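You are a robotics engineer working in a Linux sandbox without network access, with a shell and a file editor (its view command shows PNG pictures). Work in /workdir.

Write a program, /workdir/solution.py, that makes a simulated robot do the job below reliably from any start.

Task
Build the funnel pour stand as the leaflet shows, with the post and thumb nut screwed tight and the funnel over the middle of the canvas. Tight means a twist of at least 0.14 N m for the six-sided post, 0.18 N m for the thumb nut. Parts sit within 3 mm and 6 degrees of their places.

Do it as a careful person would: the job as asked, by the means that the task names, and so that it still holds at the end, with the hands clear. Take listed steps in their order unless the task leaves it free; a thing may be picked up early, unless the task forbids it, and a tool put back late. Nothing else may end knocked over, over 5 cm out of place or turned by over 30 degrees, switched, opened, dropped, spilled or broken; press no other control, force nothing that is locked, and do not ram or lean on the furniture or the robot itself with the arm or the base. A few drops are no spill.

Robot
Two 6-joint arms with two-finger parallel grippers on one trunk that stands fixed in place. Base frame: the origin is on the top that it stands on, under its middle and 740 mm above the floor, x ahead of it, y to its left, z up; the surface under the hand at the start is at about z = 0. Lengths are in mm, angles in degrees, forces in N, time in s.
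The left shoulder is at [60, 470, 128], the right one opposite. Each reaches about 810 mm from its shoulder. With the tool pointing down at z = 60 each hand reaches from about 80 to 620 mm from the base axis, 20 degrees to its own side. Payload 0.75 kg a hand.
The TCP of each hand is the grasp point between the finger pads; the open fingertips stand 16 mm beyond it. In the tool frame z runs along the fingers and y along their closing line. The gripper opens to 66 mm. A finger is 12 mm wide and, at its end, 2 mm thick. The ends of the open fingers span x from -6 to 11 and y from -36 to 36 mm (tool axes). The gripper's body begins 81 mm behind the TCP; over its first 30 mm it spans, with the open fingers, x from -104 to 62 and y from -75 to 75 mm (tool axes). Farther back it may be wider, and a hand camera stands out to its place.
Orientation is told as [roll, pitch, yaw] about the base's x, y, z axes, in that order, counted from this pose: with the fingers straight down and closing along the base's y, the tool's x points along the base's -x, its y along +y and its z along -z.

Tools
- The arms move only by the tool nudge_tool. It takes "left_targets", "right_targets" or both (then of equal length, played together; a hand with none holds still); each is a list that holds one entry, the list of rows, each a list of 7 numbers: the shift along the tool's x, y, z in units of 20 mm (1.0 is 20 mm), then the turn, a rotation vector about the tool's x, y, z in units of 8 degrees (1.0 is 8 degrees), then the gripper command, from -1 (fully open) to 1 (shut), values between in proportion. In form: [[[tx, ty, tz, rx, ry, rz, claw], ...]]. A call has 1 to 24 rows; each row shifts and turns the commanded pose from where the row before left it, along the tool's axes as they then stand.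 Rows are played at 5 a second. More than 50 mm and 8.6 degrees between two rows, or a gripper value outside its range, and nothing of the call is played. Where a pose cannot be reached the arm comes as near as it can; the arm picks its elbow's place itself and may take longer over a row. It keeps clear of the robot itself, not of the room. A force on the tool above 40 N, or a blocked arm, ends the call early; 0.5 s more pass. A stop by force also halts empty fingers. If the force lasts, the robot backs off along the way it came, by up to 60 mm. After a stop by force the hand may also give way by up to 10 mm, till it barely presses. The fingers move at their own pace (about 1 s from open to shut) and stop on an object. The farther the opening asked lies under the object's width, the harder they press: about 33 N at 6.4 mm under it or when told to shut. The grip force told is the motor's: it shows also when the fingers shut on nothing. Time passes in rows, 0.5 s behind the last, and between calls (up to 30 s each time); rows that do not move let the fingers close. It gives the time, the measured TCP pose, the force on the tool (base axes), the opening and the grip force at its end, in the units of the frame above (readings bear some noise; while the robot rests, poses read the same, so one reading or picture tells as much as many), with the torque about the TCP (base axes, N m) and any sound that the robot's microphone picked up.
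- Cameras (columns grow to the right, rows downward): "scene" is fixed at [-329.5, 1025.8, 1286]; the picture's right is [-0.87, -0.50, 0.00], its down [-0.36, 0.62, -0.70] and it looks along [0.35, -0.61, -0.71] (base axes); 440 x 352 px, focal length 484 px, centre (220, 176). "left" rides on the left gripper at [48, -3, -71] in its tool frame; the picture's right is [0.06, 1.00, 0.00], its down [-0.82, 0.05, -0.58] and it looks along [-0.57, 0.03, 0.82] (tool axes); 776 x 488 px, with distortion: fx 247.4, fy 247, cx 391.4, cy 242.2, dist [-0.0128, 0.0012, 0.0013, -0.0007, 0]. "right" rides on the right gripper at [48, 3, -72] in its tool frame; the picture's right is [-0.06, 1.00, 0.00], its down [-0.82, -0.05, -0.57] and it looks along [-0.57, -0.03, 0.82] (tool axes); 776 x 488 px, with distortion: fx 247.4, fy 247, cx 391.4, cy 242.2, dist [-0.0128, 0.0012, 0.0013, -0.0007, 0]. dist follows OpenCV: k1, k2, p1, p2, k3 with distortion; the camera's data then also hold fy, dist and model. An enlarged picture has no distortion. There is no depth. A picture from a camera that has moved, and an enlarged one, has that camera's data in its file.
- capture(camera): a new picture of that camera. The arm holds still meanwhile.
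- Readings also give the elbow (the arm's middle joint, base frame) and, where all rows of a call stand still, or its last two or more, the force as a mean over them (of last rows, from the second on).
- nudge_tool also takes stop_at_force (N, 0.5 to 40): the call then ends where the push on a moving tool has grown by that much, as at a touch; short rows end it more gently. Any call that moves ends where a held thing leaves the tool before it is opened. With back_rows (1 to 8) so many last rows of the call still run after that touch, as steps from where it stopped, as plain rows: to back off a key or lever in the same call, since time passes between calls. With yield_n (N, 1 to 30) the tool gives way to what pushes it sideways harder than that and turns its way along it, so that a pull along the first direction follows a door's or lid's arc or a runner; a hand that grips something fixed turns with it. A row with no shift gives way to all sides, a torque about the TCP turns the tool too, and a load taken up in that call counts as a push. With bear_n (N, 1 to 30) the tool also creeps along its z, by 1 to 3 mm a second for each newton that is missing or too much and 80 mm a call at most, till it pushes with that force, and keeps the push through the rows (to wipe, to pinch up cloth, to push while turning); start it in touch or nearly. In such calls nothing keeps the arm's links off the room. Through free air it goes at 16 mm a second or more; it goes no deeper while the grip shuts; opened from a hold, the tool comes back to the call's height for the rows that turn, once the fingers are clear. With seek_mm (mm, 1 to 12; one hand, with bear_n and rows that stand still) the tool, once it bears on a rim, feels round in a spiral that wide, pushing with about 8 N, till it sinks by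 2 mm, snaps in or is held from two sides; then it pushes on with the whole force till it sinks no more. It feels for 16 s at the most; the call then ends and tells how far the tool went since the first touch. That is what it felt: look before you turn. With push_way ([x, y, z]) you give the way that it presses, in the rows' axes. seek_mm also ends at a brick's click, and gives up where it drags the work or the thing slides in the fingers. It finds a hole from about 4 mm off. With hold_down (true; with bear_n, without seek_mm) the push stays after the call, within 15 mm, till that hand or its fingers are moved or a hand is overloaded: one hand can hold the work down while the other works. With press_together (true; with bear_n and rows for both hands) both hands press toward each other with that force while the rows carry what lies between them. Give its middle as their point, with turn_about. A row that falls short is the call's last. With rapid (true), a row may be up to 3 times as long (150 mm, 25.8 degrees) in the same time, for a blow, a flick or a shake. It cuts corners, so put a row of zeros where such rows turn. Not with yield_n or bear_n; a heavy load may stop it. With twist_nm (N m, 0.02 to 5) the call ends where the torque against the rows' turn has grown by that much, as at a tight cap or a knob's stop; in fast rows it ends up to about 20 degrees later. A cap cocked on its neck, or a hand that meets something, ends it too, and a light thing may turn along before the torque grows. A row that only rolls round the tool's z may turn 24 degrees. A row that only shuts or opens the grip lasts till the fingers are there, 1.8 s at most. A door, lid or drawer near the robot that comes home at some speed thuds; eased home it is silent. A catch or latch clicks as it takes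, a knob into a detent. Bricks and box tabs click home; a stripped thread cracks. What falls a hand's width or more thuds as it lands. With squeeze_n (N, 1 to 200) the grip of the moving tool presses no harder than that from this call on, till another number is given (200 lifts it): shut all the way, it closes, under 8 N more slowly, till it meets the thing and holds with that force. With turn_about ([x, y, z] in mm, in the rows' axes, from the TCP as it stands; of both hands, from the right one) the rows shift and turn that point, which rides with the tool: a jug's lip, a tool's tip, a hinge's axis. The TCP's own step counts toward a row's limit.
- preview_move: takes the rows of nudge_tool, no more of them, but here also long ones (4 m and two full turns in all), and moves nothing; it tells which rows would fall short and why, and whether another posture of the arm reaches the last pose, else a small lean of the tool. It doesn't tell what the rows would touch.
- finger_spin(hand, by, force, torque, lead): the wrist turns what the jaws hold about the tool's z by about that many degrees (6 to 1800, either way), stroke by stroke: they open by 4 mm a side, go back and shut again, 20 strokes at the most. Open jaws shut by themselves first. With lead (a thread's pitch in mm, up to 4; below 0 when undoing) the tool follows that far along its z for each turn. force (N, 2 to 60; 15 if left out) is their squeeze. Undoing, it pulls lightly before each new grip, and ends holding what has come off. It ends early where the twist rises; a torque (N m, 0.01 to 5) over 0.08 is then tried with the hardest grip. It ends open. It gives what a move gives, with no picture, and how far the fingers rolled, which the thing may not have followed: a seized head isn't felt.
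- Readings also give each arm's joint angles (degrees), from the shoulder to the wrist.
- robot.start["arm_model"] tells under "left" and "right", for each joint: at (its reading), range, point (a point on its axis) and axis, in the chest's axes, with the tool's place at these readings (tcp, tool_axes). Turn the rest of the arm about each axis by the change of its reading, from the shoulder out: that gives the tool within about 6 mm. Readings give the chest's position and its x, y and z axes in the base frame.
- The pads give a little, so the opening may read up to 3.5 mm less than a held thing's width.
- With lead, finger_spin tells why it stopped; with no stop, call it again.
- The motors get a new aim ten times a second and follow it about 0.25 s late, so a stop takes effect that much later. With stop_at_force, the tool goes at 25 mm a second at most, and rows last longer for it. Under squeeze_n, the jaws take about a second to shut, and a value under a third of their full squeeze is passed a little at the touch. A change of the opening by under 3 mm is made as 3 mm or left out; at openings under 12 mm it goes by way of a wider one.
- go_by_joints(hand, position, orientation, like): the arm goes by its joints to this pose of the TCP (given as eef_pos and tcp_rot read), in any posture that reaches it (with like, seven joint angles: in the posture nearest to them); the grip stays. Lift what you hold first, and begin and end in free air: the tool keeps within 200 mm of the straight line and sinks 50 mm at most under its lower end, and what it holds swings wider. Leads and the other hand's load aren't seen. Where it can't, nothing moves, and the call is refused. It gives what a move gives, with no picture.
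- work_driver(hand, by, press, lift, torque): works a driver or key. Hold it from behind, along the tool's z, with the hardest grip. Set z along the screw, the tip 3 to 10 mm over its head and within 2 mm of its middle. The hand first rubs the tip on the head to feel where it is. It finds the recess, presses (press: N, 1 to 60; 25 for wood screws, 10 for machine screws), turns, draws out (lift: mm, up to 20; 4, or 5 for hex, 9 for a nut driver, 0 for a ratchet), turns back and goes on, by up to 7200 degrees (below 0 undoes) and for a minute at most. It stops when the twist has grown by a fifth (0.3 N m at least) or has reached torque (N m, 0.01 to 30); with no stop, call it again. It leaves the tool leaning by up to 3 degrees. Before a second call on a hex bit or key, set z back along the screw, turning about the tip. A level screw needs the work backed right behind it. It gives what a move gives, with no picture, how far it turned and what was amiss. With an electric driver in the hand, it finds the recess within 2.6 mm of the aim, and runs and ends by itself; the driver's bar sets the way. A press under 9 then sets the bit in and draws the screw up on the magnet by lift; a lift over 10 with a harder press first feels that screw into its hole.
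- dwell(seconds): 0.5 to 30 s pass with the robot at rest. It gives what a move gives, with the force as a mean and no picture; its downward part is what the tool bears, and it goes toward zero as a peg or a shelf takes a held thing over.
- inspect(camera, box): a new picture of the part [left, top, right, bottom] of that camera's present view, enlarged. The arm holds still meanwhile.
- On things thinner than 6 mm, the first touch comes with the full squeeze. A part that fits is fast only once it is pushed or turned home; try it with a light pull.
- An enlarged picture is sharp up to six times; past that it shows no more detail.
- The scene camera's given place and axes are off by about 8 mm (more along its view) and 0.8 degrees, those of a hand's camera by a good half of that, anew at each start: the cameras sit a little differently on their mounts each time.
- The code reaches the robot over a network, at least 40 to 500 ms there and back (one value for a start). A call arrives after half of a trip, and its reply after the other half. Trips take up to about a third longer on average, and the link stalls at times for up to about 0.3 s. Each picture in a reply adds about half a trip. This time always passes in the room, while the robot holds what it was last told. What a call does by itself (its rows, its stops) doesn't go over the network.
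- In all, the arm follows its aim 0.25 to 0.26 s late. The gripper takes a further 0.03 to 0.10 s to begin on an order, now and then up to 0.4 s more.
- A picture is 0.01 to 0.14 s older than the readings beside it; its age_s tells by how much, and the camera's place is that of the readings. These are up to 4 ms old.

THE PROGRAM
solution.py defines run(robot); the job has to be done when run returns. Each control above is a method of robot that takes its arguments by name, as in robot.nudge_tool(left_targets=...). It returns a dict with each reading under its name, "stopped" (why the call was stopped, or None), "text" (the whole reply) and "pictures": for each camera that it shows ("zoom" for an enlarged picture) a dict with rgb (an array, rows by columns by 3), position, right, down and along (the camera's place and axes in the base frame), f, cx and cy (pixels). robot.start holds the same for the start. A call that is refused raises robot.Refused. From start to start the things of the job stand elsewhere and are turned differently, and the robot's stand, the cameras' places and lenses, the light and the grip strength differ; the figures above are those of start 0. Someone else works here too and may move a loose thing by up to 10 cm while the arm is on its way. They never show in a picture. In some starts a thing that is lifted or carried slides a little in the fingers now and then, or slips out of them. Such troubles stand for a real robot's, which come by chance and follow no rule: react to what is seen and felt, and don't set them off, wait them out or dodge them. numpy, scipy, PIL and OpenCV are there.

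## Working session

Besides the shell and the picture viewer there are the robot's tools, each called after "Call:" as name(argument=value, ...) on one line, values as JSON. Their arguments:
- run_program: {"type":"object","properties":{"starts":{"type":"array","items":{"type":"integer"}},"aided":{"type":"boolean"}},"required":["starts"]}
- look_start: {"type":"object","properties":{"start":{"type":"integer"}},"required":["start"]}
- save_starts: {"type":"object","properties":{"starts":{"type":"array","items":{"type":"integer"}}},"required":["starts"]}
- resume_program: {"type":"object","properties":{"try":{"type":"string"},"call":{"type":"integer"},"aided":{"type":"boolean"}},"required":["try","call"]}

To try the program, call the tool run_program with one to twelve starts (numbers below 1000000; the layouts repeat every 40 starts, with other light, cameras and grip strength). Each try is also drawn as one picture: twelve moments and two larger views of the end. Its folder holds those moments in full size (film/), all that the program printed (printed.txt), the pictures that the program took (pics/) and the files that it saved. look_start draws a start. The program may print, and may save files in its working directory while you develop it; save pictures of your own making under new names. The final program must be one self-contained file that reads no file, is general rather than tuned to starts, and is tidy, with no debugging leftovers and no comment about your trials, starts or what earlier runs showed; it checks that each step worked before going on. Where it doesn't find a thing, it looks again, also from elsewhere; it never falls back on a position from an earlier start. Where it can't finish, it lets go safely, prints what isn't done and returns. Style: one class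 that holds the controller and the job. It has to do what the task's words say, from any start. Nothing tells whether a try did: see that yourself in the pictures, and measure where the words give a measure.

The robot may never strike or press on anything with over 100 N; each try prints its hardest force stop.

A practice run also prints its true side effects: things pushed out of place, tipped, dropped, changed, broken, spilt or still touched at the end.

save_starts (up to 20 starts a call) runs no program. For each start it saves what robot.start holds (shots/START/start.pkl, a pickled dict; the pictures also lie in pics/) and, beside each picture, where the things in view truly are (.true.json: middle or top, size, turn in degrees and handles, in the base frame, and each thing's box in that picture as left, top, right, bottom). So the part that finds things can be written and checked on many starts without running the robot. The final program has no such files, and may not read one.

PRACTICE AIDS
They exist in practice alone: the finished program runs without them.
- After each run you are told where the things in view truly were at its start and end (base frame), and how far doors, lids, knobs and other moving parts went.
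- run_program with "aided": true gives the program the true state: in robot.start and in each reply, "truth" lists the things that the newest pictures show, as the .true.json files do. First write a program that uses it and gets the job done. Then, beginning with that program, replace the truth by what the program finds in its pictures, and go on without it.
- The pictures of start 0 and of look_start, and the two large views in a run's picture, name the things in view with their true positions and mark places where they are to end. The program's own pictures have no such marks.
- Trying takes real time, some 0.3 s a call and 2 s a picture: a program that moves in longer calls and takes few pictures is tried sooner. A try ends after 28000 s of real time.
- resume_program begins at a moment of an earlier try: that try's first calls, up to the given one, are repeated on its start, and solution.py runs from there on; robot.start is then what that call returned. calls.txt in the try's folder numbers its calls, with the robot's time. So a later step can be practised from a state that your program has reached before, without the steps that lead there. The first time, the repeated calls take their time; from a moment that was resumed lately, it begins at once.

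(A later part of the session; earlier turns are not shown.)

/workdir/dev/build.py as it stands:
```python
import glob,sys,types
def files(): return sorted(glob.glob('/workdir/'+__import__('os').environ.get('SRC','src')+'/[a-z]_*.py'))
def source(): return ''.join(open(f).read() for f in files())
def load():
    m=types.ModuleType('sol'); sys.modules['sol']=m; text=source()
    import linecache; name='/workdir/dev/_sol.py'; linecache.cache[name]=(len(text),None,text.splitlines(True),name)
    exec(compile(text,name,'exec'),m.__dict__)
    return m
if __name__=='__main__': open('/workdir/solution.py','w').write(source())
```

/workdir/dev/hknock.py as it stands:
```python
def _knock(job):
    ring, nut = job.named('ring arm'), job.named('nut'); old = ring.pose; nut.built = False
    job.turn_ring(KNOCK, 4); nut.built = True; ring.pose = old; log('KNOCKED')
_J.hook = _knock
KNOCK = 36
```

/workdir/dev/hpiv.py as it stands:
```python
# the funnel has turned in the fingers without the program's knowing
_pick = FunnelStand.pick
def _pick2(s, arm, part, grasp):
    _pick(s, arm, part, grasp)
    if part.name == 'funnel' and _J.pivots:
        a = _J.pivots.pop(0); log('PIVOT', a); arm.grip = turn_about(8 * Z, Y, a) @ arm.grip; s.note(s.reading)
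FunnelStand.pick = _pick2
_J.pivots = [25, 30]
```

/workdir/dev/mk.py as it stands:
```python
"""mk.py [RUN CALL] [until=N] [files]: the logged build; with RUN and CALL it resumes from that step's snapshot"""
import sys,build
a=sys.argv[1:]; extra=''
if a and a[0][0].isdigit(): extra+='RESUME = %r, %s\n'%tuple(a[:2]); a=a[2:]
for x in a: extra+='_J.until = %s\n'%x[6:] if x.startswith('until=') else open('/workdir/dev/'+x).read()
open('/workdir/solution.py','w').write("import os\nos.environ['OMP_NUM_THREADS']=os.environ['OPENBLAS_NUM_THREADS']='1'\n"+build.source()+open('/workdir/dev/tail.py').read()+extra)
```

Call:
resume_program(try="052_start334", call=751, aided=true)

```text
start 334: the program ran to its end; ended at 1890 s after 403 calls; force stops 0; side effects: none; picture: runs/054_start334/film.png
truly, at the start (base frame, mm): drip pan middle [349.0, 12.0, 11.0], turned -90.0 degrees; canvas riser middle [398.0, 230.0, 21.0], turned -35.0 degrees; canvas riser middle [451.0, 332.0, 21.0], turned 7.0 degrees; canvas riser middle [272.0, 189.0, 21.0], turned 15.0 degrees; canvas riser middle [379.0, 155.0, 19.0], turned 41.0 degrees; small canvas middle [329.0, 276.0, 49.0], turned -93.0 degrees; spacer sleeve middle [454.0, -261.0, 31.0], turned -101.0 degrees; ring arm middle [380.0, -334.0, 16.0], turned -1.0 degrees; pouring funnel middle [470.0, -130.0, 23.0], turned 43.0 degrees; funnel divider middle [329.0, -189.0, 28.0], turned -106.0 degrees; six-sided post middle [455.0, -335.0, 82.0], turned 90.0 degrees; thumb nut middle [187.0, -192.0, 8.0], turned -171.0 degrees; funnel board middle [365.0, -255.0, 31.0], turned -90.0 degrees; riser board middle [369.0, 275.0, 21.0], turned -93.0 degrees; funnel stand leaflet middle [640.0,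 0.0, 133.0], turned -92.0 degrees; red painting t-shirt middle [306.0, -529.0, 35.0], its own corners (two of the hem, then the upper outer ends) [[246.0, -553.0, 1.0], [297.0, -506.0, 1.0], [412.0, -540.0, 1.0], [330.0, -568.0, 1.0]], the middle of its top edge [322.0, -550.0, 77.0], 17% lying open
truly, at the end (base frame, mm): drip pan middle [187.0, -15.0, 11.0], turned -98.0 degrees; canvas riser middle [119.0, -67.0, 23.0], turned -124.0 degrees; canvas riser middle [190.0, -75.0, 23.0], turned 53.0 degrees; small canvas middle [162.0, -12.0, 46.0], turned 82.0 degrees; spacer sleeve middle [266.0, -25.0, 101.0], turned 46.0 degrees; ring arm middle [207.0, -17.0, 136.0], turned -98.0 degrees; pouring funnel middle [163.0, -12.0, 121.0], turned -27.0 degrees; funnel divider middle [163.0, -12.0, 159.0], turned -8.0 degrees; six-sided post middle [266.0, -25.0, 84.0], turned 159.0 degrees; thumb nut middle [266.0, -25.0, 154.0], turned 52.0 degrees; red painting t-shirt middle [306.0, -529.0, 35.0], its own corners (two of the hem, then the upper outer ends) [[246.0, -553.0, 1.0], [297.0, -506.0, 1.0], [412.0, -540.0, 1.0], [330.0, -568.0, 1.0]], the middle of its top edge [322.0, -550.0, 77.0], 17% lying open; riser board middle [369.0, 274.0, 21.0], turned -93.0 degrees; funnel board middle [363.0, -256.0, 31.0], turned -90.0 degrees; yellow towel middle [335.0, 536.0, 22.0], its own corners [[279.0, 580.0, 1.0], [241.0, 496.0, 28.0], [267.0, 469.0, 1.0], [475.0, 474.0, 3.0]], 28% lying open
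Setback: the ring arm has moved
Setback: the right hand lost its hold
The stand is built.
```

```bash
cd /workdir/dev; W=150 F="track_pan True\|find \|gauge\|shove\|= left\|= right" ./lg 054_start334 799 1400 | head -90
```

```text
#800  ring_offset 36.13 
#800  KNOCKED
#800  STEP 13
#800  install funnel
#808    on_seat False [110.7 310.4 -70.2] 
#808    plan_move right 7.0 pick [ 476.5 -110.3   35.7] lean 30>-53 place [160.8 -17.4 149.4] lean 60>37  
#812    confirm [ 455.3 -166.5   12.7] t73 h67 0.91 
#819    take_hold funnel in tool [55.4  1.1 39.1] h130 F[15.6 20.1 -0.4] gap 53.7 
#820    PIVOT 25
#820    insert right funnel
#825      measure_grip in tool [54.5  1.  41.6] axis [-85.   -0.3 -52.7] h131 0.89 
#825      track_pan False [190.  -16.4  -0.6] t0 h-98 0.00/0.00 
#825      SETBACK the ring arm has moved
#825  recover
#826    set_down right
#832      measure_grip in tool [54.6  1.  41.6] axis [-85.   -0.4 -52.7] h131 0.93 
#841    place_pan 30.0
#841      plan_pan_place [199.  -17.3  -0.2] t1 h-98 
#865    ring_offset 36.15 
#869    ring_offset 36.10 
#890    ring_offset 16.29 
#912    ring_offset 2.30 
#912    tighten nut
#916      confirm [269.1 -29.4 147.4] t0 h-123 0.89 
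#928      snug True q5 -139 T 0.41 F[ 6.1 12.4  0.5] gap 27.8 
#936    ring_offset -1.84 
#958    ring_offset 0.95 
#979    ring_offset -0.78 
#979  STEP 13
#979  install funnel
#988    on_seat False [-244.4  -53.3  -78.1] 
#988    plan_move right 2.3 pick [172.9 182.4  36.2] lean 43>114 place [167.5 -11.2 152.7] lean 22>-173  
#994    confirm [146.8 235.5   7.4] t66 h-66 0.59 
#998    take_hold funnel in tool [-21.6   1.3  63.7] h1 F[1.8 2.3 0.2] gap 54.3 
#999    PIVOT 30
#999    insert right funnel
#1000     STOP stopped in row 6 (right hand): the held thing left the tool; the commanded pose is now the
#1000     SETBACK the right hand lost its hold
#1000 recover
#1021   place_pan 30.0
#1021     plan_pan_place [189.7 -16.6   0. ] t0 h-98 
#1021   install_canvas 1.2
#1034   ring_offset -0.75 
#1034 STEP 13
#1034 install funnel
#1043   on_seat False [-254.5  -56.4  -79.2] 
#1043   plan_move left 2.7 pick [171.  193.4  36.4] lean 41>93 place [165.2  -9.1 151.9] lean 30>-68  
#1047   confirm [146.8 248.2   6.3] t66 h-65 0.79 
#1051   take_hold funnel in tool [31.5  0.4 60.3] h-146 F[  2.6 -10.3  -0.6] gap 54.5 
#1052   insert left funnel
#1057     measure_grip in tool [31.6  0.3 60.6] axis [-49.8  -0.6 -86.7] h-148 0.86 
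#1057     track_base [270.  -28.  128.6] t0 h171 0.75 
#1069     feel_down True foot [-0.2  1.2 19.8] 
#1071     lower True miss [-0.5 -1.4  0.6] F[-0.4  0.4  7.3] gap 54.3 
#1084   on_seat True [ 3.3 -1.5  1. ] 
#1084 STEP 14
#1084 install divider
#1092   on_seat False [ 152.9  187.5 -132.5] 
#1092   plan_move right 0.0 pick [ 328.1 -193.3   50.1] lean 0>-115 place [166.3 -13.9 183.1] lean 1>-147  
#1097   confirm [ 330.  -192.9    6.1] t1 h-17 0.90 
#1101   take_hold divider in tool [-0.1  1.4 44.4] h165 F[3.  1.9 5.5] gap 12.4 
#1102   insert right divider
#1107     measure_grip in tool [-0.2  1.  44.5] axis [  -0.1   -0.3 -100. ] h165 0.82 
#1107     track_base [165.6 -13.   85.9] t1 h-112 0.60 
#1119     feel_down True foot [-0.1  0.1 15.9] 
#1121     lower True miss [-0.5  0.3 -1.1] F[ 3.7 19.2  5.5] gap 12.4 
#1132   on_seat True [-1.7 -0.5 -2.1] 
#1132 STEP 15
#1132 install_canvas 1.6
#1140 ring_offset 0.40 
#1140 install divider
#1148   on_seat True [ 0.6 -0.2 -0.5] 
#1152 STEP 16
#1154 END t=1890 cpu=75 mem=332
```

```bash
cd /workdir/dev; sed -i 's/_J.pivots = \[25, 30\]/_J.pivots = [-30]\n_J.until = 13/' hpiv.py; python3 mk.py 052_start334 751 hpiv.py
```

```text
(no output)
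```

Call:
resume_program(try="052_start334", call=751, aided=true)

```text
start 334: the program ran to its end; ended at 1334 s after 56 calls; force stops 0; side effects: none; picture: runs/055_start334/film.png
truly, at the start (base frame, mm): drip pan middle [349.0, 12.0, 11.0], turned -90.0 degrees; canvas riser middle [398.0, 230.0, 21.0], turned -35.0 degrees; canvas riser middle [451.0, 332.0, 21.0], turned 7.0 degrees; canvas riser middle [272.0, 189.0, 21.0], turned 15.0 degrees; canvas riser middle [379.0, 155.0, 19.0], turned 41.0 degrees; small canvas middle [329.0, 276.0, 49.0], turned -93.0 degrees; spacer sleeve middle [454.0, -261.0, 31.0], turned -101.0 degrees; ring arm middle [380.0, -334.0, 16.0], turned -1.0 degrees; pouring funnel middle [470.0, -130.0, 23.0], turned 43.0 degrees; funnel divider middle [329.0, -189.0, 28.0], turned -106.0 degrees; six-sided post middle [455.0, -335.0, 82.0], turned 90.0 degrees; thumb nut middle [187.0, -192.0, 8.0], turned -171.0 degrees; funnel board middle [365.0, -255.0, 31.0], turned -90.0 degrees; riser board middle [369.0, 275.0, 21.0], turned -93.0 degrees; funnel stand leaflet middle [640.0, 0.0, 133.0], turned -92.0 degrees; red painting t-shirt middle [306.0, -529.0, 35.0], its own corners (two of the hem, then the upper outer ends) [[246.0, -553.0, 1.0], [297.0, -506.0, 1.0], [412.0, -540.0, 1.0], [330.0, -568.0, 1.0]], the middle of its top edge [322.0, -550.0, 77.0], 17% lying open
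truly, at the end (base frame, mm): drip pan middle [187.0, -15.0, 11.0], turned -98.0 degrees; canvas riser middle [206.0, 43.0, 23.0], turned 105.0 degrees; canvas riser middle [119.0, -67.0, 23.0], turned -124.0 degrees; small canvas middle [162.0, -12.0, 46.0], turned 82.0 degrees; spacer sleeve middle [267.0, -25.0, 101.0], turned 45.0 degrees; ring arm middle [207.0, -18.0, 136.0], turned -97.0 degrees; pouring funnel middle [162.0, -14.0, 121.0], turned -38.0 degrees; funnel divider middle [328.0, -189.0, 28.0], turned -106.0 degrees; six-sided post middle [266.0, -25.0, 84.0], turned 158.0 degrees; thumb nut middle [266.0, -25.0, 154.0], turned 50.0 degrees; riser board middle [369.0, 274.0, 21.0], turned -93.0 degrees; yellow towel middle [335.0, 536.0, 22.0], its own corners [[279.0, 580.0, 1.0], [241.0, 496.0, 28.0], [267.0, 469.0, 1.0], [475.0, 474.0, 3.0]], 28% lying open; funnel board middle [363.0, -256.0, 31.0], turned -90.0 degrees
Not done: the divider, the last check
```

```bash
cd /workdir/dev; W=150 F="track_pan True\|find \|gauge\|shove\|= left\|= right" ./lg 055_start334 700 1400 | head -50; python3 build.py; cd ..; awk 'length>120' solution.py; diff solution_050.py solution.py
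```

```text
#751  STEP 13
#751  install funnel
#759    on_seat False [111.2 309.5 -71.1] 
#759    plan_move left 6.9 pick [ 476.4 -105.4   37.5] lean 50>-78 place [162.6  -8.7 154.3] lean 37>-68  
#764    confirm [ 457.3 -163.4   12.9] t73 h68 0.84 
#770    take_hold funnel in tool [38.5  0.5 59.6] h128 F[ 3.4 -2.4  2.6] gap 55.1 
#771    PIVOT -30
#771    insert left funnel
#776      measure_grip in tool [39.6 -0.3 59. ] axis [-62.8   0.4 -77.8] h127 0.67 
#776      track_base [270.  -28.3 127.8] t0 h172 0.83 
#780      measure_grip in tool [38.8 -0.2 60.1] axis [-61.1   0.3 -79.2] h126 0.84 
#780      track_base [269.7 -27.5 128.7] t0 h172 0.75 
#792      feel_down True foot [-0.3 -0.  20. ] 
#794      lower True miss [-0.9 -2.2  0. ] F[-0.1 -3.7  9.7] gap 55.1 
#807    on_seat True [ 4.1 -1.2  1.1] 
#807  END t=1334 cpu=13 mem=308
439c439
< def make_grip(width, squeeze, heights, depths, mouth, rests, period=0, flats=15):
---
> def make_grip(width, squeeze, heights, depths, mouth, rests, period=0, flats=15, nose=0):
442,443c442,443
<     It has to be lowered by mouth onto its seat, can be put aside at the tilts in rests,
<     looks the same after a turn by period (0 if its turn doesn't matter), and has its flats so far apart.
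---
>     It has to be lowered by mouth onto its seat, which a thin nose enters so much sooner, can be put aside at the tilts
>     in rests, looks the same after a turn by period (0 if its turn doesn't matter), and has its flats so far apart.
449c449,450
<                   rests=rests, period=period, plain=shift(heights[0] * Z) @ DOWN @ shift(-depths[0] * Z))
---
>                   hover=mouth + nose + 18, rests=rests, period=period,
>                   plain=shift(heights[0] * Z) @ DOWN @ shift(-depths[0] * Z))
458c459
<     "funnel": make_grip(55.5, 20, [62], [6, 10], 25, (68, 90)),
---
>     "funnel": make_grip(55.5, 20, [62], [6, 10], 25, (68, 90), nose=25),
1080c1081,1082
<     costs = (costs[usable, None] + strain(arm, places, shift((mouth + 18) * Z) @ places, places @ shift(-25 * Z))
---
>     hovers = shift((grip.hover if mouth else 18) * Z) @ places
>     costs = (costs[usable, None] + strain(arm, places, hovers, places @ shift(-25 * Z))
1650c1652,1655
<             base.pose = seen.pose if seen.score[0] > 0.4 else base.pose
---
>             if seen.score[0] > 0.4:
>                 base.pose = seen.pose
>             elif not fixed:
>                 self.detect(base, views, middle_of(base), 130)
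1687c1692
<         slips = grid((0, 7, -7), (0, sway, -sway, 2 * sway, -2 * sway), spins).reshape(-1, 3)
---
>         slips = grid((0, 7, -7), sway * steps(-5, 5, 1), spins).reshape(-1, 3)
1688a1694,1696
>             far = abs(tilt) > 2.5 * sway
>             if most > (0.6 if far else 0.7):
>                 break
1692c1700
<             if score > most:
---
>             if score > max(most, 0.6 * far):
1694,1695d1701
<             if most > 0.7:
<                 break
1771a1778,1783
>         def seated(by):
>             return shift(by) @ tool_at_seat(place, arm.grip, self.entry_of(part), grip.period)
> 
>         def astray():
>             return length(twist_of(inverse(arm.tool) @ seated(grip.hover * Z))) > 20
> 
1774,1777c1786,1788
<             hover = shift((grip.mouth + 18) * Z) @ tool_at_seat(place, arm.grip, self.entry_of(part), grip.period)
<             if length(twist_of(inverse(arm.tool) @ hover)) > 20:
<                 self.travel(arm, hover)
<             self.settle(arm, hover, 3)
---
>             if astray():
>                 self.travel(arm, seated(grip.hover * Z))
>             self.settle(arm, seated(grip.hover * Z), 3)
1781c1792
<             goal = shift(aside) @ tool_at_seat(place, arm.grip, self.entry_of(part), grip.period)
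---
>             goal = seated(aside)
1783a1795,1796
>             if astray():
>                 continue
1849c1862
<         """After a setback: frees the hands, and makes sure of the pan, of a part that fell and of the canvas."""
---
>         """After a setback: frees the hands, and makes sure of the pan, of a part that fell and of what is built."""
1862a1876,1877
>             if self.named("ring arm").built:
>                 self.mend_ring()
1887c1902,1904
<         """Moves a part onto its seat, by way of a new grasp if need be."""
---
>         """Moves a part onto its seat, by way of a new grasp if need be; first what it sits on, if that has come off."""
>         if not self.named(part.seat[0]).built:
>             self.install(self.named(part.seat[0]))
2049c2066
<         self.gauge(ring, *[funnel] * funnel.built)
---
>         self.gauge(*[ring, funnel] if funnel.built else [ring])
2080a2098,2109
> 
>     def mend_ring(self):
>         """Makes sure of the ring arm and the funnel. A knock that swung them aside may have loosened the threads."""
>         ring, nut, funnel = map(self.named, ("ring arm", "nut", "funnel"))
>         self.gauge(ring)
>         if funnel.built:
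>             self.study(funnel)
>             funnel.built = self.on_seat(funnel)
>         if nut.facing is not None and abs(self.ring_offset()) > 6:
>             self.turn_ring(NUT_DRAG, 2.5)
>             self.tighten(nut)
>             self.turn_ring(0, 0.7)
```

```bash
cd /workdir; ls; wc -l solution.py; cat dev/acc.py
```

```text
dev
pics
runs
shots
solution.py
solution_044.py
solution_050.py
src
src_032
src_033
src_035
src_041
src_042
src_043
src_044
src_048
start0
2172 solution.py
import numpy as np
def report(rows):
    for s,(px,py,pa),(cx,cy,ca),(fx,fy),(dx,dy,da),(rx,ry,ra),(ox,oy) in rows:
        a=np.radians(pa); R=np.array([[np.cos(a),np.sin(a)],[-np.sin(a),np.cos(a)]]); L=lambda x,y:R@[x-px,y-py]
        w=lambda v,p:(v+p/2)%p-p/2
        c,f,d=(L(*p)-[0,-25] for p in((cx,cy),(fx,fy),(dx,dy)))
        print(s,'canvas %.1f (%+d deg)'%(np.hypot(*c),w(ca-pa,180)),'funnel %.1f'%np.hypot(*f),'over canvas %.1f'%np.hypot(*(f-c)),'divider %.1f (%+d deg)'%(np.hypot(*d),w(da-pa,90)),'ring %.1f (%+d deg)'%(np.hypot(*(L(rx,ry)-[0,20])),w(ra-pa,360)),'post %.1f'%np.hypot(*(L(ox,oy)-[0,80])), 'div local',d.round(1),'canvas local',c.round(1))
```

```bash
cd /workdir; python dev/build.py >/dev/null; cp solution.py solution_056.py; rm -rf src_056; cp -r src src_056; python -c "
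import ast;ast.parse(open('solution.py').read())"; grep -n "open(\|pickle\|truth\|np.load\|imwrite" solution.py; md5sum solution.py
```

```text
7ff5a217851c5c195f4b0dea01f511cf  solution.py
```

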